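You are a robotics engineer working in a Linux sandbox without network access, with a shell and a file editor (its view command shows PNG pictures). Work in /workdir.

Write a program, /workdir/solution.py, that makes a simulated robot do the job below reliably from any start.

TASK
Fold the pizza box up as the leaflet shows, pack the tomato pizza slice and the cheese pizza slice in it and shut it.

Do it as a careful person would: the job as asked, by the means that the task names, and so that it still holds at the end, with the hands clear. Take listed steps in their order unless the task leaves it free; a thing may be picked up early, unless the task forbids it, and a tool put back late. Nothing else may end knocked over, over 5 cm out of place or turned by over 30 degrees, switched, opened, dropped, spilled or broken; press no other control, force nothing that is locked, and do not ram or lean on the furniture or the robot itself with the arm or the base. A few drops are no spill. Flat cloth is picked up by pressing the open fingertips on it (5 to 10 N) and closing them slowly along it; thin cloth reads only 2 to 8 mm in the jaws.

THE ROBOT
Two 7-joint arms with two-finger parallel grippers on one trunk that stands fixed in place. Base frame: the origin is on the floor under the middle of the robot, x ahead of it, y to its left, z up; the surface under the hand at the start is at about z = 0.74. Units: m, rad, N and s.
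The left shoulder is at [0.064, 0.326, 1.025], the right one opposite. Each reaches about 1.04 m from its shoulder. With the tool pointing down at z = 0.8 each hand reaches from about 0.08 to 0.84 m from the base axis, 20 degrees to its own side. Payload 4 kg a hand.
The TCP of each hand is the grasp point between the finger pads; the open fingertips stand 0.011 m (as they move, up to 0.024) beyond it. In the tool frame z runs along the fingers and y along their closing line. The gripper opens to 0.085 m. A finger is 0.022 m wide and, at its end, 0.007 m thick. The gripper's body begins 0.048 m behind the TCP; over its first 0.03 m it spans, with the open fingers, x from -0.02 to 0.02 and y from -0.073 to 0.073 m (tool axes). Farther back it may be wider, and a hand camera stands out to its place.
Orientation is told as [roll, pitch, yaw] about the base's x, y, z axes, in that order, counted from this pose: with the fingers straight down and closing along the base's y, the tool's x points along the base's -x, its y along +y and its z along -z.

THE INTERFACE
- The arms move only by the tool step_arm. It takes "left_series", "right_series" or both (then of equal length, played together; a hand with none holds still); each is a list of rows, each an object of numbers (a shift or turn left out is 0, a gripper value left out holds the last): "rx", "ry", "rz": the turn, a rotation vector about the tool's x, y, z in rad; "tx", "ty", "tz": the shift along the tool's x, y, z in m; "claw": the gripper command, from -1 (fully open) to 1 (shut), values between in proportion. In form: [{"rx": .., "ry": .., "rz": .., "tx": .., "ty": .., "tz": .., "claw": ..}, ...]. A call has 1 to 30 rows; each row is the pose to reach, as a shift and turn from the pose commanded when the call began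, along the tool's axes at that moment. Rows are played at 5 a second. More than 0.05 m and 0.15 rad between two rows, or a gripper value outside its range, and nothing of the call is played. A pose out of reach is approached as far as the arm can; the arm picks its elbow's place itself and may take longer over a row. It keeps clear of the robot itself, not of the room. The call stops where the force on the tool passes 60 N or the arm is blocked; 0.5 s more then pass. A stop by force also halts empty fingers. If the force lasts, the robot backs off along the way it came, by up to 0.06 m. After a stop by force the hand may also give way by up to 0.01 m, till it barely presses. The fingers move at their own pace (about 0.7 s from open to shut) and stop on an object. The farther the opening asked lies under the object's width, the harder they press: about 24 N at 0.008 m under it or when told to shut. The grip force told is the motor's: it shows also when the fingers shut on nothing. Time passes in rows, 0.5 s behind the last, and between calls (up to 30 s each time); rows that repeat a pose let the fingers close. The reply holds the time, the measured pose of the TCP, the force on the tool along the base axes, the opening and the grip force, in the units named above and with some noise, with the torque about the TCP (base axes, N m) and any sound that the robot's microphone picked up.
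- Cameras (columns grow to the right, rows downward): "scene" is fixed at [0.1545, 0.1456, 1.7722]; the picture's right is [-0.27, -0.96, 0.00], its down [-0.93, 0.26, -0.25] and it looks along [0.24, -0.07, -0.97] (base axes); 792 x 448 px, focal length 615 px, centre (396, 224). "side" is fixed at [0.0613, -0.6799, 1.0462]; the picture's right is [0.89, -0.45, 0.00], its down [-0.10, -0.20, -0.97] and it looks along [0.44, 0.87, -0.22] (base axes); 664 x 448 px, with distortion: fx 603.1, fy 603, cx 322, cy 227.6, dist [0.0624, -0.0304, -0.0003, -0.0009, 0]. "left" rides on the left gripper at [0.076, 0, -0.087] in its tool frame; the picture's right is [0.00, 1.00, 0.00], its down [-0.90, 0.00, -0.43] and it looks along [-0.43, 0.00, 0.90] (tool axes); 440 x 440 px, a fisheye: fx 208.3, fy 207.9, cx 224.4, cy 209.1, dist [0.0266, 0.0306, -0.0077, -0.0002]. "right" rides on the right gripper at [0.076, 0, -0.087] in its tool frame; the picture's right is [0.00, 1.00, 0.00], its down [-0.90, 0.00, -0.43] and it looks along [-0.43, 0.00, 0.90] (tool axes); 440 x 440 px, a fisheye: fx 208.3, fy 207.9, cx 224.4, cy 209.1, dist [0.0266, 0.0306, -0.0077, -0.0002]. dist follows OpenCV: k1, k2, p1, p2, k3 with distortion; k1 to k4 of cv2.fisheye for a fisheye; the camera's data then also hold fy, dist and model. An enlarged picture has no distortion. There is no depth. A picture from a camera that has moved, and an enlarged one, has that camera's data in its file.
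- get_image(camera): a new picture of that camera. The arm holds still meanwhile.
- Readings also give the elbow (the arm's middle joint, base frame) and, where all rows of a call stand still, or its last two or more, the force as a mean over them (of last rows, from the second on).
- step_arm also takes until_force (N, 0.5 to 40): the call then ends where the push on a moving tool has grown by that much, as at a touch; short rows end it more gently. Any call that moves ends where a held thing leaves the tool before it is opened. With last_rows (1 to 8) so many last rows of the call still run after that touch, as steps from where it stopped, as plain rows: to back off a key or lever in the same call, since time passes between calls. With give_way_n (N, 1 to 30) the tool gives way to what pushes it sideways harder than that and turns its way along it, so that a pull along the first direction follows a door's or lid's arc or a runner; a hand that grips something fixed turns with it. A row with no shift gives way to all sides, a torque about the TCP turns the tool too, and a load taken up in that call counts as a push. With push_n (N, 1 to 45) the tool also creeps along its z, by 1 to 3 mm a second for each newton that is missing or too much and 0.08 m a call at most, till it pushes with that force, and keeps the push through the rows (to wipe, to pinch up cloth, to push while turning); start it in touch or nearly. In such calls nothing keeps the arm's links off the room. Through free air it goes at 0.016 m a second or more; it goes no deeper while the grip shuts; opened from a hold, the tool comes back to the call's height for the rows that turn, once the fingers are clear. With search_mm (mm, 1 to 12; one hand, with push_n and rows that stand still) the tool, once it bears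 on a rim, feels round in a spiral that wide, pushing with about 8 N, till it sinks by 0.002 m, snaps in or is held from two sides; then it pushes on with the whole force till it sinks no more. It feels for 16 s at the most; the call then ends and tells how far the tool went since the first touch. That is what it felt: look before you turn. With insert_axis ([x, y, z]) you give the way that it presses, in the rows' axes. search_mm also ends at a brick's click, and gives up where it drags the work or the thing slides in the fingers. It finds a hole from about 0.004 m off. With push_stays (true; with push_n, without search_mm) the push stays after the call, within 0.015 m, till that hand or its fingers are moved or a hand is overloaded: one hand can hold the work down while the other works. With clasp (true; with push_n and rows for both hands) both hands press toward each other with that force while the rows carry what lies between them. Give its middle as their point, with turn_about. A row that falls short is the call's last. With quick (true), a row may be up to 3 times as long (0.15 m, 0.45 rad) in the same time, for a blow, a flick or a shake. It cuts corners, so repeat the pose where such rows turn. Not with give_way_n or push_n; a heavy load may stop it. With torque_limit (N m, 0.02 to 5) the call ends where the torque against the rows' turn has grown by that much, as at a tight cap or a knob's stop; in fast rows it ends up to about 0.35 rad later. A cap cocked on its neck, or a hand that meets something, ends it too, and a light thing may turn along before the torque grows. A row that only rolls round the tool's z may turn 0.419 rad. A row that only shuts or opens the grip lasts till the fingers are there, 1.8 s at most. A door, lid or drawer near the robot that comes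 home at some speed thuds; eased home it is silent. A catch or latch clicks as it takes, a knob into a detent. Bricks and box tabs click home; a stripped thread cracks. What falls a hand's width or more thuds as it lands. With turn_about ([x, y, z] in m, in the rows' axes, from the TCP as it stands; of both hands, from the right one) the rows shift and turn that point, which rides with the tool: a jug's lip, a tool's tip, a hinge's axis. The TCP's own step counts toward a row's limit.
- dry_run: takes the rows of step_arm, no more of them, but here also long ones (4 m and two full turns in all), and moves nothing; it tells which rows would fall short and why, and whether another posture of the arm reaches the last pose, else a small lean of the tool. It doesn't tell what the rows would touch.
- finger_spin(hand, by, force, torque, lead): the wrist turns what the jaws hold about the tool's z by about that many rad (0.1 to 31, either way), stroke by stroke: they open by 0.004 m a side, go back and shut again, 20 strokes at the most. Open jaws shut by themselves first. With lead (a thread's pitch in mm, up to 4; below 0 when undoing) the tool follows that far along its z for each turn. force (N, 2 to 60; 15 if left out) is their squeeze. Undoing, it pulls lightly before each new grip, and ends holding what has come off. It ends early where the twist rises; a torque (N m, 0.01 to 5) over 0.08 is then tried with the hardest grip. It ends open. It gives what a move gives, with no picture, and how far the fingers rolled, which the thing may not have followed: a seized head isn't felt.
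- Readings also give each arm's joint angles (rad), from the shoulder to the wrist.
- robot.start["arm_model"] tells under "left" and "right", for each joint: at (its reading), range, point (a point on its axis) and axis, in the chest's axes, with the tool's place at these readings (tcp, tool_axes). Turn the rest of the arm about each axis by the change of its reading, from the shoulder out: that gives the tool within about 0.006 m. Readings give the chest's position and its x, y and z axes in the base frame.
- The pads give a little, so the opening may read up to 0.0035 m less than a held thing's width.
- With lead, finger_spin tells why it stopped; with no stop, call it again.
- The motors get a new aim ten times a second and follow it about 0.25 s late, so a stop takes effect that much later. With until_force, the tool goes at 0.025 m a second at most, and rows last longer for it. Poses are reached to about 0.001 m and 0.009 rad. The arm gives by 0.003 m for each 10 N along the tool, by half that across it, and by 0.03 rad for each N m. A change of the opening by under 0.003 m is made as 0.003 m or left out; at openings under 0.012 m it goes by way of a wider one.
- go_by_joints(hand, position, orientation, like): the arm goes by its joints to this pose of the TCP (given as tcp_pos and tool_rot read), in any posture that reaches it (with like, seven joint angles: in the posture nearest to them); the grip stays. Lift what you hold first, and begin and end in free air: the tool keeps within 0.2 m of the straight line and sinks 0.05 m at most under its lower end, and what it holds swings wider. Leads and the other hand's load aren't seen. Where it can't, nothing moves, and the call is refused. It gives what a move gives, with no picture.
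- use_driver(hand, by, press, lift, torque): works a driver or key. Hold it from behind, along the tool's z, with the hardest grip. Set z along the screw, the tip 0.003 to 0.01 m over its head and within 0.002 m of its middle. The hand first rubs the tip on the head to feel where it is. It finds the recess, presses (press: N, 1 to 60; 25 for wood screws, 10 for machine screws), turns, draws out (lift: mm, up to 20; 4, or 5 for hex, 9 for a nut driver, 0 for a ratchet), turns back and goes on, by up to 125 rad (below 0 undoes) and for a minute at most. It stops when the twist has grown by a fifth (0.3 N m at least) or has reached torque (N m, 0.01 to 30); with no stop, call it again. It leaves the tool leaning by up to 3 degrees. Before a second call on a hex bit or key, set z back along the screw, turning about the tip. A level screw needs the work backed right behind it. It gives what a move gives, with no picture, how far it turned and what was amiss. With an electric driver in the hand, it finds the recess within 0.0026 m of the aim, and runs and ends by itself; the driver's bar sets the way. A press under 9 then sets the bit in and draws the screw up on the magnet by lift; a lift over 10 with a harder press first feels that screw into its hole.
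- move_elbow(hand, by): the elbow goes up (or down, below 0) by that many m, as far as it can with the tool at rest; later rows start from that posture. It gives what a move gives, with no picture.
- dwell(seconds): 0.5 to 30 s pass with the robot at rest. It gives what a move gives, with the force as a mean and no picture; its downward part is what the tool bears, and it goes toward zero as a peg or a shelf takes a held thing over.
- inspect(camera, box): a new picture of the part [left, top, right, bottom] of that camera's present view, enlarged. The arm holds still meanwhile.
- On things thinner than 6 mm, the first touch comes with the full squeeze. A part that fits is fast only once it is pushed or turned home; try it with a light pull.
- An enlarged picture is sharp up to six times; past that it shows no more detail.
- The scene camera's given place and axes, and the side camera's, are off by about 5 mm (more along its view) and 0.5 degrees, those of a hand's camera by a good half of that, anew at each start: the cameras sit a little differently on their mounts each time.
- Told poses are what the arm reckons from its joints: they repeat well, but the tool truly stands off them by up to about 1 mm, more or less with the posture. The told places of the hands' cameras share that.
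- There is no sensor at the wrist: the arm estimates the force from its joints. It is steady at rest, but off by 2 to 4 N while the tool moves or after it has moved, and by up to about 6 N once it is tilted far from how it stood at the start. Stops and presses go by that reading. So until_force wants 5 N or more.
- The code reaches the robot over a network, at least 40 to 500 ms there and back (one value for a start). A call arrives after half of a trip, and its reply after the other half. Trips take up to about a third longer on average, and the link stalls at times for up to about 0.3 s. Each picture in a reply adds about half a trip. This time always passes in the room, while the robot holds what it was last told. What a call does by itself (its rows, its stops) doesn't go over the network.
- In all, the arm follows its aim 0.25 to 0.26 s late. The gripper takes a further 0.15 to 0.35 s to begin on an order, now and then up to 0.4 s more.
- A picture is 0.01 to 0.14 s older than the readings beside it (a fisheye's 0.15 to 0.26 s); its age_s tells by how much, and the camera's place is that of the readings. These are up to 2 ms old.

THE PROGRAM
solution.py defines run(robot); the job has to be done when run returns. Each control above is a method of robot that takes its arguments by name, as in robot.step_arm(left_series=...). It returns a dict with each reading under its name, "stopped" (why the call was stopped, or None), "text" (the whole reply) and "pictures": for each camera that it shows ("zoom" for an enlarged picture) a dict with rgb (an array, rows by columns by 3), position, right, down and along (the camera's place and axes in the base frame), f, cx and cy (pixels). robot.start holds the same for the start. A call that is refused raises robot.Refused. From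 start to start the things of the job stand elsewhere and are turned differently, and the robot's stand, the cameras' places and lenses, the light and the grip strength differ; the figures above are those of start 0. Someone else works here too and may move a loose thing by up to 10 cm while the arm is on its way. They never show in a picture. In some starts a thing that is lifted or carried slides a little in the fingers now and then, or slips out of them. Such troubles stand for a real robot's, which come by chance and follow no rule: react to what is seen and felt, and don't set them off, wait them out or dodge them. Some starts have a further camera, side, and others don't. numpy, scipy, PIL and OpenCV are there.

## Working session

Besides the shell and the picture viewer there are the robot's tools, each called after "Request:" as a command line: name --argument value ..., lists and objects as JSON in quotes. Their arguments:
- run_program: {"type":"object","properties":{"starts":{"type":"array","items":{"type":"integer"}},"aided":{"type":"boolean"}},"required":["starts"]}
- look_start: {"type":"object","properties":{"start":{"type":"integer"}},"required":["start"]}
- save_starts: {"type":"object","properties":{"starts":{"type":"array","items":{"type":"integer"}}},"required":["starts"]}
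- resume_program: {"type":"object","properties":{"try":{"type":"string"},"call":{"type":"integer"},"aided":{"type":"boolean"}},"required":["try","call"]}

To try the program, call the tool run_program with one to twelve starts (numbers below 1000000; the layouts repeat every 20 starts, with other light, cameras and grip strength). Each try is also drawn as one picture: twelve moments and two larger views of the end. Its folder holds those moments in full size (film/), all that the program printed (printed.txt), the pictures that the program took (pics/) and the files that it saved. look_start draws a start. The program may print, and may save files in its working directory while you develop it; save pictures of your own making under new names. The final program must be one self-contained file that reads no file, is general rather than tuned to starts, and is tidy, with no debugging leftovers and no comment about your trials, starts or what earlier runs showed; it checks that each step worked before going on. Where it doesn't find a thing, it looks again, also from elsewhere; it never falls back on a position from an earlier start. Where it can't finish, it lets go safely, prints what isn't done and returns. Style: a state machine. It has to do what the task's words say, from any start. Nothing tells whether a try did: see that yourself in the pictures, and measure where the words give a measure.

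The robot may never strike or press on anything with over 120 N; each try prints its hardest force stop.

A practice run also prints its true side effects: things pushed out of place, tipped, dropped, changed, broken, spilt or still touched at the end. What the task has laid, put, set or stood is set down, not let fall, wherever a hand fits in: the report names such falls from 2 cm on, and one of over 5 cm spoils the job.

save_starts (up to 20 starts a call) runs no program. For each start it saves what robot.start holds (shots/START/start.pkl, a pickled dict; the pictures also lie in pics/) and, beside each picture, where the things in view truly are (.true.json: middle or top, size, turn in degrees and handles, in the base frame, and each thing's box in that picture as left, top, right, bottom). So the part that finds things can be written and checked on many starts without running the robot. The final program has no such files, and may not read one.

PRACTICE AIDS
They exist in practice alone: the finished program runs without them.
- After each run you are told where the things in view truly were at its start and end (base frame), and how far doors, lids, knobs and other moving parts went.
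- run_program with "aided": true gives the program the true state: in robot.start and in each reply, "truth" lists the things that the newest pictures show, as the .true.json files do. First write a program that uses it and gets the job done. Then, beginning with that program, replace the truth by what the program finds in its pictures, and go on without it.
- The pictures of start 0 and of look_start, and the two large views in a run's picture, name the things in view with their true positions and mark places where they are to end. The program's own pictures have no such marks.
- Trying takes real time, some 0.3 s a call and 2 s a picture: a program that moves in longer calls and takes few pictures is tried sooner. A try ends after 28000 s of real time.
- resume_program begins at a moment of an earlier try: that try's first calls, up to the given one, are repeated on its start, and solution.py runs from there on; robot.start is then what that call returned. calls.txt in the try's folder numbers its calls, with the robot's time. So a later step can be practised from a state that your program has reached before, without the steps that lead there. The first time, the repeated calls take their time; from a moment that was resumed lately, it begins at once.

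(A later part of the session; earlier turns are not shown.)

Request:
run_program --starts '[210,211,212,213,214,215,216,217,218,219]'

```text
start 210: the program ran to its end; ended at 825 s after 400 calls; force stops 0; side effects: none; picture: runs/085_start210/film.png
truly, at the start (base frame, m): pizza box middle [0.438, 0.165, 0.741], turned -4.0 degrees; tomato pizza slice middle [0.369, -0.157, 0.757], turned -1.0 degrees; pizza box inside top [0.438, 0.167, 0.743], turned -4.0 degrees; cheese pizza slice middle [0.457, -0.159, 0.757], turned -1.0 degrees; clear pane middle [0.473, -0.3, 0.794], turned 0.0 degrees; pizza board middle [0.413, -0.158, 0.744], turned -91.0 degrees; pane holder middle [0.473, -0.33, 0.752], turned 0.0 degrees; pizza box right back ear middle [0.551, 0.268, 0.741], turned to 0.0 degrees (shut 90.0, open 0.0); yellow sign middle [0.473, -0.36, 0.765], turned 0.0 degrees; pizza box right lid wing middle [0.548, 0.377, 0.741], turned to 0.0 degrees (shut 90.0, open 0.0); pizza box back wall middle [0.445, 0.276, 0.741], turned to -0.0 degrees (shut 90.0, open 0.0); pizza box lid middle [0.453, 0.381, 0.741], turned to -0.0 degrees (shut 90.0, open 0.0); pizza box right side middle [0.543, 0.158, 0.741], turned to 0.0 degrees (shut 90.0, open 0.0); pizza box lid flap middle [0.46, 0.482, 0.741], turned to 0.0 degrees (shut 90.0, open 0.0); pizza box inner wall middle [0.426, 0.001, 0.741], turned to 0.0 degrees (shut 90.0, open 0.0); pizza box left lid wing middle [0.358, 0.391, 0.741], turned to 0.0 degrees (shut 90.0, open 0.0)
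truly, at the end (base frame, m): pizza box middle [0.392, 0.113, 0.741], turned -5.0 degrees; tomato pizza slice middle [0.428, 0.113, 0.752], turned -5.0 degrees; pizza box inside top [0.392, 0.115, 0.743], turned -5.0 degrees; cheese pizza slice middle [0.359, 0.118, 0.752], turned -5.0 degrees; clear pane middle [0.473, -0.3, 0.794], turned 0.0 degrees; yellow sign middle [0.473, -0.36, 0.765], turned 0.0 degrees; post cap middle [0.343, -0.445, 0.748], turned -90.0 degrees; chopstick case middle [0.383, 0.625, 0.749], turned -90.0 degrees; pane holder middle [0.473, -0.33, 0.752], turned 0.0 degrees; post cap middle [0.343, -0.52, 0.748], turned -90.0 degrees; guard base middle [0.488, -0.545, 0.756], turned -90.0 degrees; lunch box lid middle [0.523, 0.652, 0.757], turned -90.0 degrees; pizza board middle [0.413, -0.158, 0.744], turned -91.0 degrees; grooved post middle [0.448, -0.75, 0.834], turned -90.0 degrees
truly, parts that move: pizza box right back ear turns from 90 (shut) to 0 (open) degrees: 0 at the start, -33.8 to 146.7 on the way, 89.4 at the end; pizza box right lid wing turns from 90 (shut) to 0 (open) degrees: 0 at the start, 0 to 161.3 on the way, 96.4 at the end; pizza box back wall turns from 90 (shut) to 0 (open) degrees: -0 at the start, -0.8 to 90.5 on the way, 87.4 at the end; pizza box lid turns from 90 (shut) to 0 (open) degrees: -0 at the start, -1.3 to 92.9 on the way, 92.9 at the end; pizza box right side turns from 90 (shut) to 0 (open) degrees: 0 at the start, 0 to 148.1 on the way, 89.6 at the end; pizza box lid flap turns from 90 (shut) to 0 (open) degrees: 0 at the start, 0 to 114.9 on the way, 86.7 at the end; pizza box inner wall turns from 90 (shut) to 0 (open) degrees: 0 at the start, 0 to 136.3 on the way, 90.7 at the end; pizza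 box left lid wing turns from 90 (shut) to 0 (open) degrees: 0 at the start, 0 to 164.8 on the way, 98.6 at the end
The box is folded, packed and shut.

start 211: the program ran to its end; ended at 884 s after 420 calls; force stops 0; side effects: none; picture: runs/085_start211/film.png
truly, at the start (base frame, m): pizza box middle [0.353, 0.119, 0.741], turned 11.0 degrees; tomato pizza slice middle [0.536, -0.178, 0.757], turned 108.0 degrees; pizza box inside top [0.353, 0.121, 0.743], turned 11.0 degrees; cheese pizza slice middle [0.509, -0.094, 0.757], turned 108.0 degrees; pizza box right back ear middle [0.435, 0.248, 0.741], turned to 0.0 degrees (shut 90.0, open 0.0); pizza box right lid wing middle [0.404, 0.353, 0.741], turned to 0.0 degrees (shut 90.0, open 0.0); clear pane middle [0.423, -0.3, 0.794], turned 0.0 degrees; pizza box right side middle [0.456, 0.14, 0.741], turned to 0.0 degrees (shut 90.0, open 0.0); leaflet middle [0.713, 0.267, 0.873], turned -71.0 degrees; pizza box back wall middle [0.331, 0.228, 0.741], turned to -0.0 degrees (shut 90.0, open 0.0); pizza board middle [0.522, -0.136, 0.744], turned 18.0 degrees; pizza box lid middle [0.311, 0.331, 0.741], turned to -0.0 degrees (shut 90.0, open 0.0); pane holder middle [0.423, -0.33, 0.752], turned 0.0 degrees; yellow sign middle [0.423, -0.36, 0.765], turned 0.0 degrees; pizza box lid flap middle [0.291, 0.43, 0.741], turned to 0.0 degrees (shut 90.0, open 0.0); pizza box inner wall middle [0.385, -0.043, 0.741], turned to 0.0 degrees (shut 90.0, open 0.0)
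truly, at the end (base frame, m): pizza box middle [0.394, 0.098, 0.741], turned 2.0 degrees; tomato pizza slice middle [0.428, 0.099, 0.752], turned -178.0 degrees; pizza box inside top [0.394, 0.099, 0.743], turned 2.0 degrees; cheese pizza slice middle [0.358, 0.096, 0.752], turned -178.0 degrees; clear pane middle [0.423, -0.3, 0.794], turned 0.0 degrees; yellow sign middle [0.423, -0.36, 0.765], turned 0.0 degrees; chopstick case middle [0.333, 0.625, 0.749], turned -90.0 degrees; pane holder middle [0.423, -0.33, 0.752], turned 0.0 degrees; post cap middle [0.293, -0.445, 0.748], turned -90.0 degrees; guard base middle [0.438, -0.545, 0.756], turned -90.0 degrees; post cap middle [0.293, -0.52, 0.748], turned -90.0 degrees; lunch box lid middle [0.473, 0.652, 0.757], turned -90.0 degrees; grooved post middle [0.398, -0.75, 0.834], turned -90.0 degrees; grooved post middle [0.488, -0.75, 0.834], turned -90.0 degrees; pizza board middle [0.522, -0.136, 0.744], turned 18.0 degrees
truly, parts that move: pizza box right back ear turns from 90 (shut) to 0 (open) degrees: 0 at the start, -45.5 to 147 on the way, 89.4 at the end; pizza box right lid wing turns from 90 (shut) to 0 (open) degrees: 0 at the start, 0 to 161.4 on the way, 96.5 at the end; pizza box right side turns from 90 (shut) to 0 (open) degrees: 0 at the start, 0 to 151 on the way, 89.8 at the end; pizza box back wall turns from 90 (shut) to 0 (open) degrees: -0 at the start, -1.4 to 90.5 on the way, 87.5 at the end; pizza box lid turns from 90 (shut) to 0 (open) degrees: -0 at the start, -1.2 to 93.9 on the way, 93.9 at the end; pizza box lid flap turns from 90 (shut) to 0 (open) degrees: 0 at the start, 0 to 113.2 on the way, 85.8 at the end; pizza box inner wall turns from 90 (shut) to 0 (open) degrees: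 0 at the start, 0 to 108.8 on the way, 88.4 at the end; pizza box wall top turns from 90 (shut) to 0 (open) degrees: 0 at the start, 0 to 97 on the way, 90.8 at the end
The box is folded, packed and shut.

start 212: the program ran to its end; ended at 1034 s after 445 calls; force stops 0; side effects: none; picture: runs/085_start212/film.png
truly, at the start (base frame, m): pizza box middle [0.457, 0.143, 0.741], turned 26.0 degrees; tomato pizza slice middle [0.428, -0.153, 0.757], turned -13.0 degrees; pizza box inside top [0.456, 0.144, 0.743], turned 26.0 degrees; cheese pizza slice middle [0.514, -0.172, 0.757], turned -13.0 degrees; clear pane middle [0.523, -0.3, 0.794], turned 0.0 degrees; yellow sign middle [0.523, -0.36, 0.765], turned 0.0 degrees; pane holder middle [0.523, -0.33, 0.752], turned 0.0 degrees; pizza box right back ear middle [0.502, 0.288, 0.741], turned to 0.0 degrees (shut 90.0, open 0.0); pizza box right side middle [0.551, 0.19, 0.741], turned to 0.0 degrees (shut 90.0, open 0.0); pizza box back wall middle [0.407, 0.242, 0.741], turned to -0.0 degrees (shut 90.0, open 0.0); pizza box right lid wing middle [0.445, 0.382, 0.741], turned to 0.0 degrees (shut 90.0, open 0.0); pizza box lid middle [0.361, 0.336, 0.741], turned to -0.0 degrees (shut 90.0, open 0.0); pizza board middle [0.471, -0.162, 0.744], turned -103.0 degrees; pizza box left back ear middle [0.313, 0.194, 0.741], turned to 0.0 degrees (shut 90.0, open 0.0); pizza box right front ear middle [0.601, 0.089, 0.741], turned to -0.0 degrees (shut 90.0, open 0.0); pizza box left side middle [0.362, 0.096, 0.741], turned to 0.0 degrees (shut 90.0, open 0.0)
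truly, at the end (base frame, m): pizza box middle [0.497, 0.113, 0.741], turned 6.0 degrees; tomato pizza slice middle [0.532, 0.118, 0.752], turned 6.0 degrees; pizza box inside top [0.497, 0.115, 0.743], turned 6.0 degrees; cheese pizza slice middle [0.463, 0.111, 0.752], turned 6.0 degrees; post cap middle [0.393, -0.445, 0.748], turned -90.0 degrees; clear pane middle [0.523, -0.3, 0.794], turned 0.0 degrees; yellow sign middle [0.523, -0.36, 0.765], turned 0.0 degrees; chopstick case middle [0.433, 0.625, 0.749], turned -90.0 degrees; post cap middle [0.393, -0.52, 0.748], turned -90.0 degrees; pane holder middle [0.523, -0.33, 0.752], turned 0.0 degrees; guard base middle [0.538, -0.545, 0.756], turned -90.0 degrees; lunch box lid middle [0.573, 0.652, 0.757], turned -90.0 degrees; pizza board middle [0.473, -0.162, 0.744], turned -103.0 degrees; grooved post middle [0.498, -0.75, 0.834], turned -90.0 degrees
truly, parts that move: pizza box right back ear turns from 90 (shut) to 0 (open) degrees: 0 at the start, -30.9 to 149.2 on the way, 89.4 at the end; pizza box right side turns from 90 (shut) to 0 (open) degrees: 0 at the start, 0 to 147.4 on the way, 89.3 at the end; pizza box back wall turns from 90 (shut) to 0 (open) degrees: -0 at the start, -1.2 to 90.5 on the way, 87.7 at the end; pizza box right lid wing turns from 90 (shut) to 0 (open) degrees: 0 at the start, 0 to 162 on the way, 96.9 at the end; pizza box lid turns from 90 (shut) to 0 (open) degrees: -0 at the start, -1.3 to 92.6 on the way, 92.6 at the end; pizza box left back ear turns from 90 (shut) to 0 (open) degrees: 0 at the start, -45.3 to 148.6 on the way, 89.4 at the end; pizza box right front ear turns from 90 (shut) to 0 (open) degrees: -0 at the start, -31 to 146.8 on the way, 89.6 at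 the end; pizza box left side turns from 90 (shut) to 0 (open) degrees: 0 at the start, 0 to 150.9 on the way, 89.9 at the end
The box is folded, packed and shut.

start 213: the program ran to its end; ended at 862 s after 407 calls; force stops 1, the hardest at 60 N; side effects: none; picture: runs/085_start213/film.png
truly, at the start (base frame, m): pizza box middle [0.428, 0.22, 0.741], turned 27.0 degrees; tomato pizza slice middle [0.566, -0.025, 0.757], turned -152.0 degrees; pizza box inside top [0.428, 0.221, 0.743], turned 27.0 degrees; cheese pizza slice middle [0.489, -0.066, 0.757], turned -152.0 degrees; pizza box right back ear middle [0.473, 0.366, 0.741], turned to 0.0 degrees (shut 90.0, open 0.0); clear pane middle [0.473, -0.2, 0.794], turned 0.0 degrees; pizza box right lid wing middle [0.415, 0.459, 0.741], turned to 0.0 degrees (shut 90.0, open 0.0); pizza box right side middle [0.523, 0.268, 0.741], turned to 0.0 degrees (shut 90.0, open 0.0); pizza box back wall middle [0.378, 0.319, 0.741], turned to -0.0 degrees (shut 90.0, open 0.0); pizza board middle [0.528, -0.046, 0.744], turned 118.0 degrees; pizza box lid middle [0.331, 0.413, 0.741], turned to -0.0 degrees (shut 90.0, open 0.0); pane holder middle [0.473, -0.23, 0.752], turned 0.0 degrees; yellow sign middle [0.473, -0.26, 0.765], turned 0.0 degrees; pizza box inner wall middle [0.503, 0.073, 0.741], turned to 0.0 degrees (shut 90.0, open 0.0); pizza box left front ear middle [0.385, 0.072, 0.741], turned to -0.0 degrees (shut 90.0, open 0.0); pizza box wall top middle [0.491, 0.097, 0.741], turned to 0.0 degrees (shut 90.0, open 0.0)
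truly, at the end (base frame, m): pizza box middle [0.42, 0.149, 0.741], turned 4.0 degrees; tomato pizza slice middle [0.456, 0.152, 0.752], turned -176.0 degrees; pizza box inside top [0.42, 0.15, 0.743], turned 4.0 degrees; cheese pizza slice middle [0.386, 0.147, 0.752], turned -176.0 degrees; post cap middle [0.343, -0.42, 0.748], turned -90.0 degrees; post cap middle [0.343, -0.345, 0.748], turned -90.0 degrees; guard base middle [0.488, -0.445, 0.756], turned -90.0 degrees; yellow sign middle [0.473, -0.26, 0.765], turned 0.0 degrees; grooved post middle [0.448, -0.65, 0.834], turned -90.0 degrees; clear pane middle [0.473, -0.2, 0.794], turned 0.0 degrees; chopstick case middle [0.383, 0.725, 0.749], turned -90.0 degrees; pane holder middle [0.473, -0.23, 0.752], turned 0.0 degrees; grooved post middle [0.538, -0.65, 0.834], turned -90.0 degrees; tasting dish middle [0.338, -0.615, 0.753], turned -90.0 degrees; lunch box lid middle [0.523, 0.752, 0.757], turned -90.0 degrees; post holder middle [0.493, -0.65, 0.752], turned -90.0 degrees
truly, parts that move: pizza box right back ear turns from 90 (shut) to 0 (open) degrees: 0 at the start, -35.5 to 146.4 on the way, 89.4 at the end; pizza box right lid wing turns from 90 (shut) to 0 (open) degrees: 0 at the start, 0 to 162 on the way, 96.9 at the end; pizza box right side turns from 90 (shut) to 0 (open) degrees: 0 at the start, 0 to 148.5 on the way, 89.7 at the end; pizza box back wall turns from 90 (shut) to 0 (open) degrees: -0 at the start, -0.9 to 90.5 on the way, 87.5 at the end; pizza box lid turns from 90 (shut) to 0 (open) degrees: -0 at the start, -1.2 to 93.6 on the way, 93.6 at the end; pizza box inner wall turns from 90 (shut) to 0 (open) degrees: 0 at the start, 0 to 108.9 on the way, 88.2 at the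 end; pizza box left front ear turns from 90 (shut) to 0 (open) degrees: -0 at the start, -63.5 to 147 on the way, 89.6 at the end; pizza box wall top turns from 90 (shut) to 0 (open) degrees: 0 at the start, 0 to 97 on the way, 90.9 at the end
Trouble while folding up the far side wall: stopped in row 8 (right hand): the force on the tool passed its limit at 60 N (the readings are from after the stop); the commanded pose is now the measured one
The box is folded, packed and shut.

start 214: the program ran to its end; ended at 911 s after 400 calls; force stops 0; side effects: none; picture: runs/085_start214/film.png
truly, at the start (base frame, m): pizza box middle [0.45, 0.116, 0.741], turned -6.0 degrees; tomato pizza slice middle [0.514, -0.215, 0.757], turned 159.0 degrees; pizza box inside top [0.45, 0.118, 0.743], turned -6.0 degrees; cheese pizza slice middle [0.432, -0.183, 0.757], turned 159.0 degrees; pizza box back wall middle [0.461, 0.227, 0.741], turned to -0.0 degrees (shut 90.0, open 0.0); pizza box right back ear middle [0.565, 0.216, 0.741], turned to 0.0 degrees (shut 90.0, open 0.0); pizza box lid middle [0.471, 0.332, 0.741], turned to -0.0 degrees (shut 90.0, open 0.0); pizza box right lid wing middle [0.566, 0.325, 0.741], turned to 0.0 degrees (shut 90.0, open 0.0); pizza board middle [0.473, -0.199, 0.744], turned 69.0 degrees; pizza box left back ear middle [0.356, 0.236, 0.741], turned to 0.0 degrees (shut 90.0, open 0.0); clear pane middle [0.423, -0.35, 0.794], turned 0.0 degrees; pizza box right side middle [0.555, 0.106, 0.741], turned to 0.0 degrees (shut 90.0, open 0.0); pizza box left lid wing middle [0.376, 0.344, 0.741], turned to 0.0 degrees (shut 90.0, open 0.0); pizza box left side middle [0.345, 0.127, 0.741], turned to 0.0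 degrees (shut 90.0, open 0.0); pizza box lid flap middle [0.481, 0.432, 0.741], turned to 0.0 degrees (shut 90.0, open 0.0); leaflet middle [0.728, 0.095, 0.873], turned -96.0 degrees
truly, at the end (base frame, m): pizza box middle [0.406, 0.105, 0.741], turned -1.0 degrees; tomato pizza slice middle [0.442, 0.107, 0.752], turned 179.0 degrees; pizza box inside top [0.407, 0.107, 0.743], turned -1.0 degrees; cheese pizza slice middle [0.372, 0.106, 0.752], turned 179.0 degrees; clear pane middle [0.423, -0.35, 0.794], turned 0.0 degrees; yellow sign middle [0.423, -0.41, 0.765], turned 0.0 degrees; chopstick case middle [0.333, 0.575, 0.749], turned -90.0 degrees; pane holder middle [0.423, -0.38, 0.752], turned 0.0 degrees; post cap middle [0.293, -0.495, 0.748], turned -90.0 degrees; lunch box lid middle [0.473, 0.602, 0.757], turned -90.0 degrees; post cap middle [0.293, -0.57, 0.748], turned -90.0 degrees; guard base middle [0.438, -0.595, 0.756], turned -90.0 degrees; pizza board middle [0.473, -0.199, 0.744], turned 69.0 degrees
truly, parts that move: pizza box back wall turns from 90 (shut) to 0 (open) degrees: -0 at the start, -0.8 to 90.5 on the way, 88.4 at the end; pizza box right back ear turns from 90 (shut) to 0 (open) degrees: 0 at the start, -28.6 to 148.6 on the way, 89.5 at the end; pizza box lid turns from 90 (shut) to 0 (open) degrees: -0 at the start, -1.3 to 93.5 on the way, 93.5 at the end; pizza box right lid wing turns from 90 (shut) to 0 (open) degrees: 0 at the start, 0 to 161.5 on the way, 96.6 at the end; pizza box left back ear turns from 90 (shut) to 0 (open) degrees: 0 at the start, -55.4 to 146 on the way, 89.5 at the end; pizza box right side turns from 90 (shut) to 0 (open) degrees: 0 at the start, 0 to 146.9 on the way, 89.5 at the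 end; pizza box left lid wing turns from 90 (shut) to 0 (open) degrees: 0 at the start, 0 to 164.3 on the way, 98.3 at the end; pizza box left side turns from 90 (shut) to 0 (open) degrees: 0 at the start, 0 to 153.6 on the way, 90.3 at the end
The box is folded, packed and shut.

start 215: the program ran to its end; ended at 842 s after 396 calls; force stops 0; side effects: none; picture: runs/085_start215/film.png
truly, at the start (base frame, m): pizza box middle [0.502, 0.209, 0.741], turned 23.0 degrees; tomato pizza slice middle [0.443, -0.109, 0.757], turned -6.0 degrees; pizza box inside top [0.502, 0.211, 0.743], turned 23.0 degrees; cheese pizza slice middle [0.53, -0.118, 0.757], turned -6.0 degrees; pizza box right side middle [0.599, 0.251, 0.741], turned to 0.0 degrees (shut 90.0, open 0.0); pizza box right back ear middle [0.556, 0.352, 0.741], turned to 0.0 degrees (shut 90.0, open 0.0); pizza box back wall middle [0.459, 0.311, 0.741], turned to -0.0 degrees (shut 90.0, open 0.0); pizza board middle [0.487, -0.113, 0.744], turned -96.0 degrees; clear pane middle [0.473, -0.25, 0.794], turned 0.0 degrees; pizza box right front ear middle [0.644, 0.147, 0.741], turned to -0.0 degrees (shut 90.0, open 0.0); leaflet middle [0.767, 0.138, 0.873], turned -101.0 degrees; pizza box right lid wing middle [0.504, 0.449, 0.741], turned to 0.0 degrees (shut 90.0, open 0.0); pizza box front wall middle [0.546, 0.107, 0.741], turned to -0.0 degrees (shut 90.0, open 0.0); pizza box lid middle [0.417, 0.408, 0.741], turned to -0.0 degrees (shut 90.0, open 0.0); pizza box inner wall middle [0.567, 0.057, 0.741], turned to 0.0 degrees (shut 90.0, open 0.0); pizza box left side middle [0.405, 0.168, 0.741], turned to 0.0 degrees (shut 90.0, open 0.0)
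truly, at the end (base frame, m): pizza box middle [0.382, 0.108, 0.741], turned -6.0 degrees; tomato pizza slice middle [0.417, 0.105, 0.752], turned -6.0 degrees; pizza box inside top [0.383, 0.109, 0.743], turned -6.0 degrees; cheese pizza slice middle [0.348, 0.114, 0.752], turned -6.0 degrees; post cap middle [0.343, -0.395, 0.748], turned -90.0 degrees; clear pane middle [0.473, -0.25, 0.794], turned 0.0 degrees; post cap middle [0.343, -0.47, 0.748], turned -90.0 degrees; yellow sign middle [0.473, -0.31, 0.765], turned 0.0 degrees; chopstick case middle [0.383, 0.675, 0.749], turned -90.0 degrees; guard base middle [0.488, -0.495, 0.756], turned -90.0 degrees; pane holder middle [0.473, -0.28, 0.752], turned 0.0 degrees; grooved post middle [0.448, -0.7, 0.834], turned -90.0 degrees; lunch box lid middle [0.523, 0.702, 0.757], turned -90.0 degrees; grooved post middle [0.538, -0.7, 0.834], turned -90.0 degrees; tasting dish middle [0.338, -0.665, 0.753], turned -90.0 degrees; pizza board middle [0.487, -0.113, 0.744], turned -96.0 degrees
truly, parts that move: pizza box right side turns from 90 (shut) to 0 (open) degrees: 0 at the start, 0 to 152.7 on the way, 90.5 at the end; pizza box right back ear turns from 90 (shut) to 0 (open) degrees: 0 at the start, -51.6 to 146 on the way, 89.5 at the end; pizza box back wall turns from 90 (shut) to 0 (open) degrees: -0 at the start, -1.6 to 90.5 on the way, 87.5 at the end; pizza box right front ear turns from 90 (shut) to 0 (open) degrees: -0 at the start, -51.6 to 146.5 on the way, 89.6 at the end; pizza box right lid wing turns from 90 (shut) to 0 (open) degrees: 0 at the start, 0 to 165.7 on the way, 99.2 at the end; pizza box front wall turns from 90 (shut) to 0 (open) degrees: -0 at the start, -0.1 to 90.7 on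 the way, 89.4 at the end; pizza box lid turns from 90 (shut) to 0 (open) degrees: -0 at the start, -1.3 to 93.6 on the way, 93.6 at the end; pizza box inner wall turns from 90 (shut) to 0 (open) degrees: 0 at the start, 0 to 140 on the way, 90.9 at the end
The box is folded, packed and shut.

start 216: the program ran to its end; ended at 871 s after 394 calls; force stops 0; side effects: none; picture: runs/085_start216/film.png
truly, at the start (base frame, m): pizza box middle [0.444, 0.233, 0.741], turned -11.0 degrees; tomato pizza slice middle [0.458, -0.106, 0.757], turned 172.0 degrees; pizza box inside top [0.445, 0.235, 0.743], turned -11.0 degrees; cheese pizza slice middle [0.371, -0.094, 0.757], turned 172.0 degrees; clear pane middle [0.473, -0.25, 0.794], turned 0.0 degrees; pane holder middle [0.473, -0.28, 0.752], turned 0.0 degrees; pizza board middle [0.414, -0.1, 0.744], turned 82.0 degrees; yellow sign middle [0.473, -0.31, 0.765], turned 0.0 degrees; pizza box right back ear middle [0.568, 0.322, 0.741], turned to 0.0 degrees (shut 90.0, open 0.0); pizza box back wall middle [0.465, 0.342, 0.741], turned to -0.0 degrees (shut 90.0, open 0.0); pizza box right side middle [0.548, 0.213, 0.741], turned to 0.0 degrees (shut 90.0, open 0.0); pizza box right lid wing middle [0.579, 0.431, 0.741], turned to 0.0 degrees (shut 90.0, open 0.0); pizza box lid middle [0.484, 0.446, 0.741], turned to -0.0 degrees (shut 90.0, open 0.0); pizza box left back ear middle [0.361, 0.361, 0.741], turned to 0.0 degrees (shut 90.0, open 0.0); leaflet middle [0.729, 0.124, 0.873], turned -87.0 degrees; pizza box left side middle [0.341, 0.253, 0.741], turned to 0.0 degrees (shut 90.0, open 0.0)
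truly, at the end (base frame, m): pizza box middle [0.393, 0.115, 0.741], turned -4.0 degrees; tomato pizza slice middle [0.427, 0.115, 0.752], turned 176.0 degrees; pizza box inside top [0.393, 0.117, 0.743], turned -4.0 degrees; cheese pizza slice middle [0.358, 0.12, 0.752], turned 175.0 degrees; post cap middle [0.343, -0.395, 0.748], turned -90.0 degrees; clear pane middle [0.473, -0.25, 0.794], turned 0.0 degrees; post cap middle [0.343, -0.47, 0.748], turned -90.0 degrees; yellow sign middle [0.473, -0.31, 0.765], turned 0.0 degrees; chopstick case middle [0.383, 0.675, 0.749], turned -90.0 degrees; guard base middle [0.488, -0.495, 0.756], turned -90.0 degrees; pane holder middle [0.473, -0.28, 0.752], turned 0.0 degrees; grooved post middle [0.448, -0.7, 0.834], turned -90.0 degrees; lunch box lid middle [0.523, 0.702, 0.757], turned -90.0 degrees; grooved post middle [0.538, -0.7, 0.834], turned -90.0 degrees; tasting dish middle [0.338, -0.665, 0.753], turned -90.0 degrees; pizza board middle [0.414, -0.1, 0.744], turned 82.0 degrees
truly, parts that move: pizza box right back ear turns from 90 (shut) to 0 (open) degrees: 0 at the start, -32.5 to 148.5 on the way, 89.4 at the end; pizza box back wall turns from 90 (shut) to 0 (open) degrees: -0 at the start, -0.8 to 90.5 on the way, 87.5 at the end; pizza box right side turns from 90 (shut) to 0 (open) degrees: 0 at the start, 0 to 147.8 on the way, 90 at the end; pizza box right lid wing turns from 90 (shut) to 0 (open) degrees: 0 at the start, 0 to 160.7 on the way, 96.1 at the end; pizza box lid turns from 90 (shut) to 0 (open) degrees: -0 at the start, -1.2 to 93.6 on the way, 93.6 at the end; pizza box left back ear turns from 90 (shut) to 0 (open) degrees: 0 at the start, -44.6 to 145.8 on the way, 89.4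 at the end; pizza box left side turns from 90 (shut) to 0 (open) degrees: 0 at the start, 0 to 150.7 on the way, 90.1 at the end; pizza box left lid wing turns from 90 (shut) to 0 (open) degrees: 0 at the start, 0 to 161.5 on the way, 96.6 at the end
The box is folded, packed and shut.

start 217: the program ran to its end; ended at 944 s after 452 calls; force stops 0; side effects: none; picture: runs/085_start217/film.png
truly, at the start (base frame, m): pizza box middle [0.329, 0.156, 0.741], turned -10.0 degrees; tomato pizza slice middle [0.403, -0.164, 0.757], turned -5.0 degrees; pizza box inside top [0.329, 0.157, 0.743], turned -10.0 degrees; cheese pizza slice middle [0.491, -0.171, 0.757], turned -5.0 degrees; clear pane middle [0.423, -0.3, 0.794], turned 0.0 degrees; pizza board middle [0.447, -0.167, 0.744], turned -95.0 degrees; leaflet middle [0.699, 0.276, 0.873], turned -71.0 degrees; pane holder middle [0.423, -0.33, 0.752], turned 0.0 degrees; yellow sign middle [0.423, -0.36, 0.765], turned 0.0 degrees; pizza box right back ear middle [0.451, 0.247, 0.741], turned to 0.0 degrees (shut 90.0, open 0.0); pizza box right side middle [0.433, 0.138, 0.741], turned to 0.0 degrees (shut 90.0, open 0.0); pizza box right lid wing middle [0.46, 0.356, 0.741], turned to 0.0 degrees (shut 90.0, open 0.0); pizza box back wall middle [0.347, 0.265, 0.741], turned to -0.0 degrees (shut 90.0, open 0.0); pizza box right front ear middle [0.414, 0.027, 0.741], turned to -0.0 degrees (shut 90.0, open 0.0); pizza box lid middle [0.365, 0.369, 0.741], turned to -0.0 degrees (shut 90.0, open 0.0); pizza box front wall middle [0.31, 0.047, 0.741], turned to -0.0 degrees (shut 90.0, open 0.0)
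truly, at the end (base frame, m): pizza box middle [0.385, 0.099, 0.741], turned 1.0 degrees; tomato pizza slice middle [0.42, 0.1, 0.752], turned 1.0 degrees; pizza box inside top [0.385, 0.101, 0.743], turned 1.0 degrees; cheese pizza slice middle [0.35, 0.1, 0.752], turned 1.0 degrees; clear pane middle [0.423, -0.3, 0.794], turned 0.0 degrees; yellow sign middle [0.423, -0.36, 0.765], turned 0.0 degrees; chopstick case middle [0.333, 0.625, 0.749], turned -90.0 degrees; pane holder middle [0.423, -0.33, 0.752], turned 0.0 degrees; post cap middle [0.293, -0.445, 0.748], turned -90.0 degrees; guard base middle [0.438, -0.545, 0.756], turned -90.0 degrees; post cap middle [0.293, -0.52, 0.748], turned -90.0 degrees; lunch box lid middle [0.473, 0.652, 0.757], turned -90.0 degrees; pizza board middle [0.447, -0.167, 0.744], turned -95.0 degrees; grooved post middle [0.398, -0.75, 0.834], turned -90.0 degrees; grooved post middle [0.488, -0.75, 0.834], turned -90.0 degrees
truly, parts that move: pizza box right back ear turns from 90 (shut) to 0 (open) degrees: 0 at the start, -43.3 to 147.2 on the way, 89.4 at the end; pizza box right side turns from 90 (shut) to 0 (open) degrees: 0 at the start, 0 to 150.4 on the way, 90.3 at the end; pizza box right lid wing turns from 90 (shut) to 0 (open) degrees: 0 at the start, 0 to 159.1 on the way, 95.1 at the end; pizza box back wall turns from 90 (shut) to 0 (open) degrees: -0 at the start, -1.4 to 90.5 on the way, 87.5 at the end; pizza box right front ear turns from 90 (shut) to 0 (open) degrees: -0 at the start, -43.4 to 146.9 on the way, 89.6 at the end; pizza box lid turns from 90 (shut) to 0 (open) degrees: -0 at the start, -1.3 to 93.6 on the way, 93.6 at the end; pizza box front wall turns from 90 (shut) to 0 (open)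 degrees: -0 at the start, -0.2 to 90.6 on the way, 89.4 at the end; pizza box lid flap turns from 90 (shut) to 0 (open) degrees: 0 at the start, 0 to 113.7 on the way, 86.1 at the end
The box is folded, packed and shut.

start 218: the program ran to its end; ended at 944 s after 419 calls; force stops 0; side effects: none; picture: runs/085_start218/film.png
truly, at the start (base frame, m): pizza box middle [0.385, 0.191, 0.741], turned -5.0 degrees; tomato pizza slice middle [0.517, -0.146, 0.757], turned 76.0 degrees; pizza box inside top [0.385, 0.193, 0.743], turned -5.0 degrees; cheese pizza slice middle [0.537, -0.06, 0.757], turned 76.0 degrees; pizza box right lid wing middle [0.501, 0.401, 0.741], turned to 0.0 degrees (shut 90.0, open 0.0); pizza box right back ear middle [0.5, 0.291, 0.741], turned to 0.0 degrees (shut 90.0, open 0.0); pizza board middle [0.527, -0.103, 0.744], turned -14.0 degrees; pizza box lid middle [0.405, 0.406, 0.741], turned to -0.0 degrees (shut 90.0, open 0.0); clear pane middle [0.473, -0.25, 0.794], turned 0.0 degrees; pizza box lid flap middle [0.415, 0.507, 0.741], turned to 0.0 degrees (shut 90.0, open 0.0); pizza box back wall middle [0.395, 0.301, 0.741], turned to -0.0 degrees (shut 90.0, open 0.0); pane holder middle [0.473, -0.28, 0.752], turned 0.0 degrees; pizza box right front ear middle [0.48, 0.069, 0.741], turned to -0.0 degrees (shut 90.0, open 0.0); yellow sign middle [0.473, -0.31, 0.765], turned 0.0 degrees; pizza box right side middle [0.49, 0.181, 0.741], turned to 0.0 degrees (shut 90.0, open 0.0); pizza box left lid wing middle [0.31, 0.418, 0.741], turned to 0.0 degrees (shut 90.0, open 0.0)
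truly, at the end (base frame, m): pizza box middle [0.388, 0.124, 0.741], turned -4.0 degrees; tomato pizza slice middle [0.422, 0.123, 0.752], turned 176.0 degrees; pizza box inside top [0.388, 0.126, 0.743], turned -4.0 degrees; cheese pizza slice middle [0.352, 0.128, 0.752], turned 175.0 degrees; post cap middle [0.343, -0.395, 0.748], turned -90.0 degrees; clear pane middle [0.473, -0.25, 0.794], turned 0.0 degrees; post cap middle [0.343, -0.47, 0.748], turned -90.0 degrees; yellow sign middle [0.473, -0.31, 0.765], turned 0.0 degrees; chopstick case middle [0.383, 0.675, 0.749], turned -90.0 degrees; guard base middle [0.488, -0.495, 0.756], turned -90.0 degrees; pane holder middle [0.473, -0.28, 0.752], turned 0.0 degrees; grooved post middle [0.448, -0.7, 0.834], turned -90.0 degrees; lunch box lid middle [0.523, 0.702, 0.757], turned -90.0 degrees; grooved post middle [0.538, -0.7, 0.834], turned -90.0 degrees; tasting dish middle [0.338, -0.665, 0.753], turned -90.0 degrees
truly, parts that move: pizza box right lid wing turns from 90 (shut) to 0 (open) degrees: 0 at the start, 0 to 161.1 on the way, 96.3 at the end; pizza box right back ear turns from 90 (shut) to 0 (open) degrees: 0 at the start, -43.6 to 148.2 on the way, 89.4 at the end; pizza box lid turns from 90 (shut) to 0 (open) degrees: -0 at the start, -1.3 to 94 on the way, 94 at the end; pizza box lid flap turns from 90 (shut) to 0 (open) degrees: 0 at the start, 0 to 115.2 on the way, 85.7 at the end; pizza box back wall turns from 90 (shut) to 0 (open) degrees: -0 at the start, -0.9 to 90.5 on the way, 87.5 at the end; pizza box right front ear turns from 90 (shut) to 0 (open) degrees: -0 at the start, -43.6 to 148.5 on the way, 89.6 at the end; pizza box right side turns from 90 (shut) to 0 (open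) degrees: 0 at the start, 0 to 150.5 on the way, 90.4 at the end; pizza box left lid wing turns from 90 (shut) to 0 (open) degrees: 0 at the start, 0 to 164.5 on the way, 98.4 at the end
The box is folded, packed and shut.

start 219: the program ran to its end; ended at 890 s after 420 calls; force stops 0; side effects: none; picture: runs/085_start219/film.png
truly, at the start (base frame, m): pizza box middle [0.346, 0.168, 0.741], turned -15.0 degrees; tomato pizza slice middle [0.377, -0.153, 0.757], turned 10.0 degrees; pizza box inside top [0.347, 0.17, 0.743], turned -15.0 degrees; cheese pizza slice middle [0.464, -0.137, 0.757], turned 10.0 degrees; pizza box right back ear middle [0.477, 0.247, 0.741], turned to 0.0 degrees (shut 90.0, open 0.0); pizza box right side middle [0.448, 0.141, 0.741], turned to 0.0 degrees (shut 90.0, open 0.0); pizza box back wall middle [0.375, 0.275, 0.741], turned to -0.0 degrees (shut 90.0, open 0.0); pizza box right lid wing middle [0.496, 0.355, 0.741], turned to 0.0 degrees (shut 90.0, open 0.0); pizza box lid middle [0.402, 0.377, 0.741], turned to -0.0 degrees (shut 90.0, open 0.0); leaflet middle [0.745, 0.121, 0.873], turned -99.0 degrees; pizza box right front ear middle [0.419, 0.032, 0.741], turned to -0.0 degrees (shut 90.0, open 0.0); pizza board middle [0.42, -0.145, 0.744], turned -80.0 degrees; clear pane middle [0.423, -0.3, 0.794], turned 0.0 degrees; pizza box left back ear middle [0.273, 0.302, 0.741], turned to 0.0 degrees (shut 90.0, open 0.0); pizza box front wall middle [0.317, 0.061, 0.741], turned to -0.0 degrees (shut 90.0, open 0.0); pizza box left side middle [0.244, 0.196, 0.741], turned to 0.0 degrees (shut 90.0, open 0.0)
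truly, at the end (base frame, m): pizza box middle [0.42, 0.113, 0.741], turned 0.0 degrees; tomato pizza slice middle [0.455, 0.116, 0.752], turned 0.0 degrees; pizza box inside top [0.421, 0.115, 0.743], turned 0.0 degrees; cheese pizza slice middle [0.386, 0.117, 0.752], turned 0.0 degrees; clear pane middle [0.423, -0.3, 0.794], turned 0.0 degrees; yellow sign middle [0.423, -0.36, 0.765], turned 0.0 degrees; chopstick case middle [0.333, 0.625, 0.749], turned -90.0 degrees; pane holder middle [0.423, -0.33, 0.752], turned 0.0 degrees; post cap middle [0.293, -0.445, 0.748], turned -90.0 degrees; guard base middle [0.438, -0.545, 0.756], turned -90.0 degrees; post cap middle [0.293, -0.52, 0.748], turned -90.0 degrees; lunch box lid middle [0.473, 0.652, 0.757], turned -90.0 degrees; pizza board middle [0.422, -0.145, 0.744], turned -80.0 degrees; grooved post middle [0.398, -0.75, 0.834], turned -90.0 degrees; grooved post middle [0.488, -0.75, 0.834], turned -90.0 degrees
truly, parts that move: pizza box right back ear turns from 90 (shut) to 0 (open) degrees: 0 at the start, -27.9 to 148.3 on the way, 89.4 at the end; pizza box right side turns from 90 (shut) to 0 (open) degrees: 0 at the start, 0 to 146.6 on the way, 90.4 at the end; pizza box back wall turns from 90 (shut) to 0 (open) degrees: -0 at the start, -0.9 to 90.5 on the way, 87.5 at the end; pizza box right lid wing turns from 90 (shut) to 0 (open) degrees: 0 at the start, 0 to 160.8 on the way, 96.1 at the end; pizza box lid turns from 90 (shut) to 0 (open) degrees: -0 at the start, -1.3 to 94.3 on the way, 94.3 at the end; pizza box right front ear turns from 90 (shut) to 0 (open) degrees: -0 at the start, -27.9 to 147.9 on the way, 89.6 at the end; pizza box left back ear turns from 90 (shut) to 0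 (open) degrees: 0 at the start, -52.9 to 145.4 on the way, 89.4 at the end; pizza box front wall turns from 90 (shut) to 0 (open) degrees: -0 at the start, -0.1 to 90.7 on the way, 89.4 at the end
The box is folded, packed and shut.
```

```bash
cd /workdir; python3 - <<'E'
import glob
from PIL import Image, ImageDraw
W=256
sheet=Image.new('RGB',(W*5,W*4))
for i,d in enumerate(sorted(glob.glob('runs/085_*'))):
    r=sorted(glob.glob(d+'/pics/*_right.png'))
    for row,f in ((0,r[-3]),(1,r[-1])):
        im=Image.open(f).convert('RGB').crop((120,90,330,300)).resize((W,W),Image.LANCZOS)
        ImageDraw.Draw(im).text((4,4),d[-3:],fill=(255,0,0))
        sheet.paste(im,(W*(i%5),W*(i//5*2+row)))
sheet.save('w/final_sheet.png')
E
md5sum solution.py runs/085_start210/solution.py
```

```text
fbd39de4e567f0faec1ea9180040860e  solution.py
fbd39de4e567f0faec1ea9180040860e  runs/085_start210/solution.py
```

View /workdir/w/final_sheet.png

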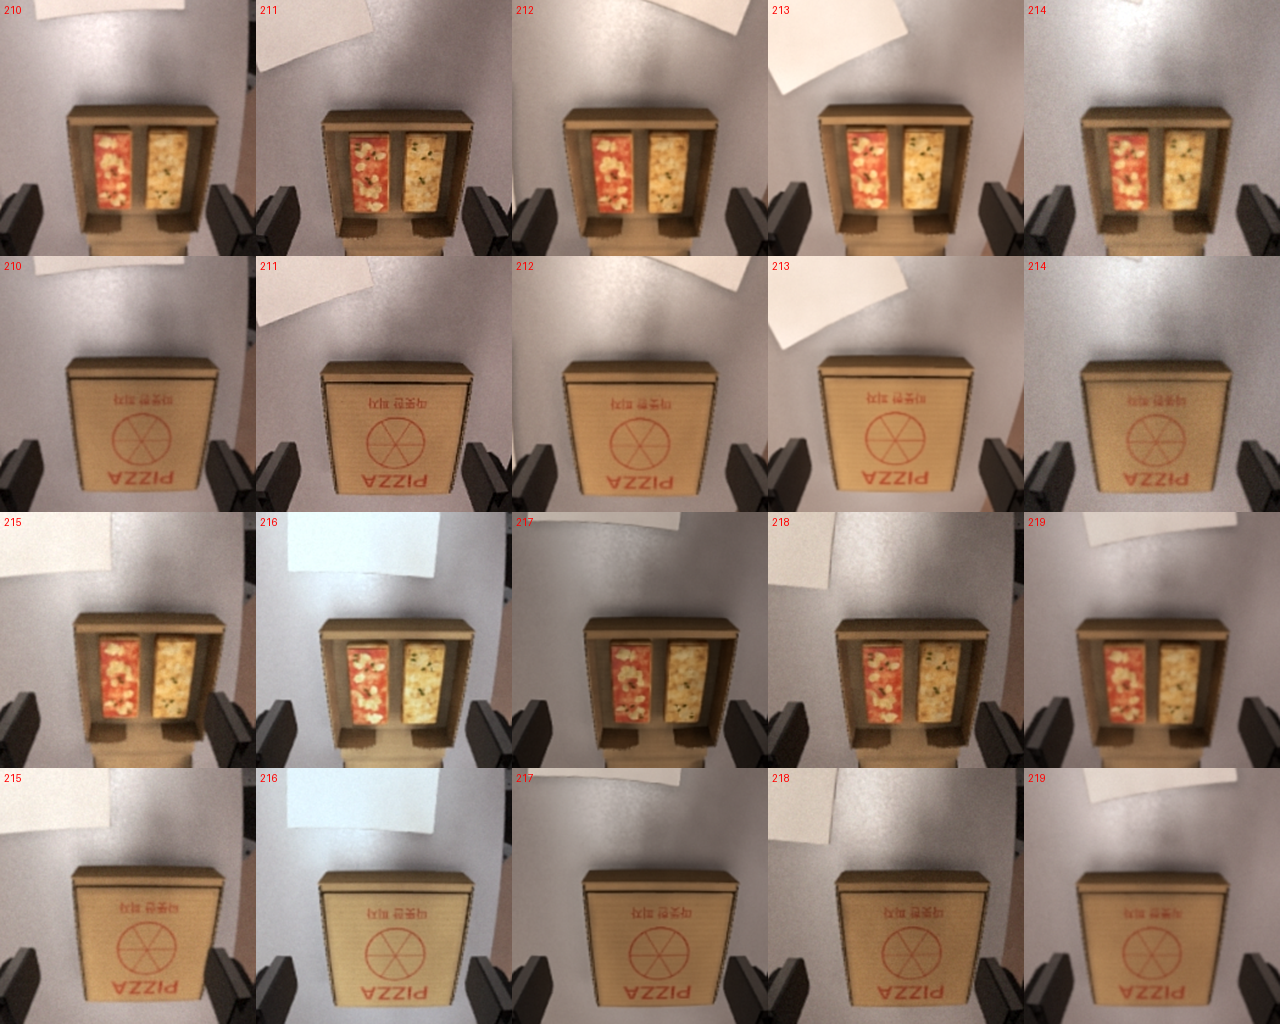

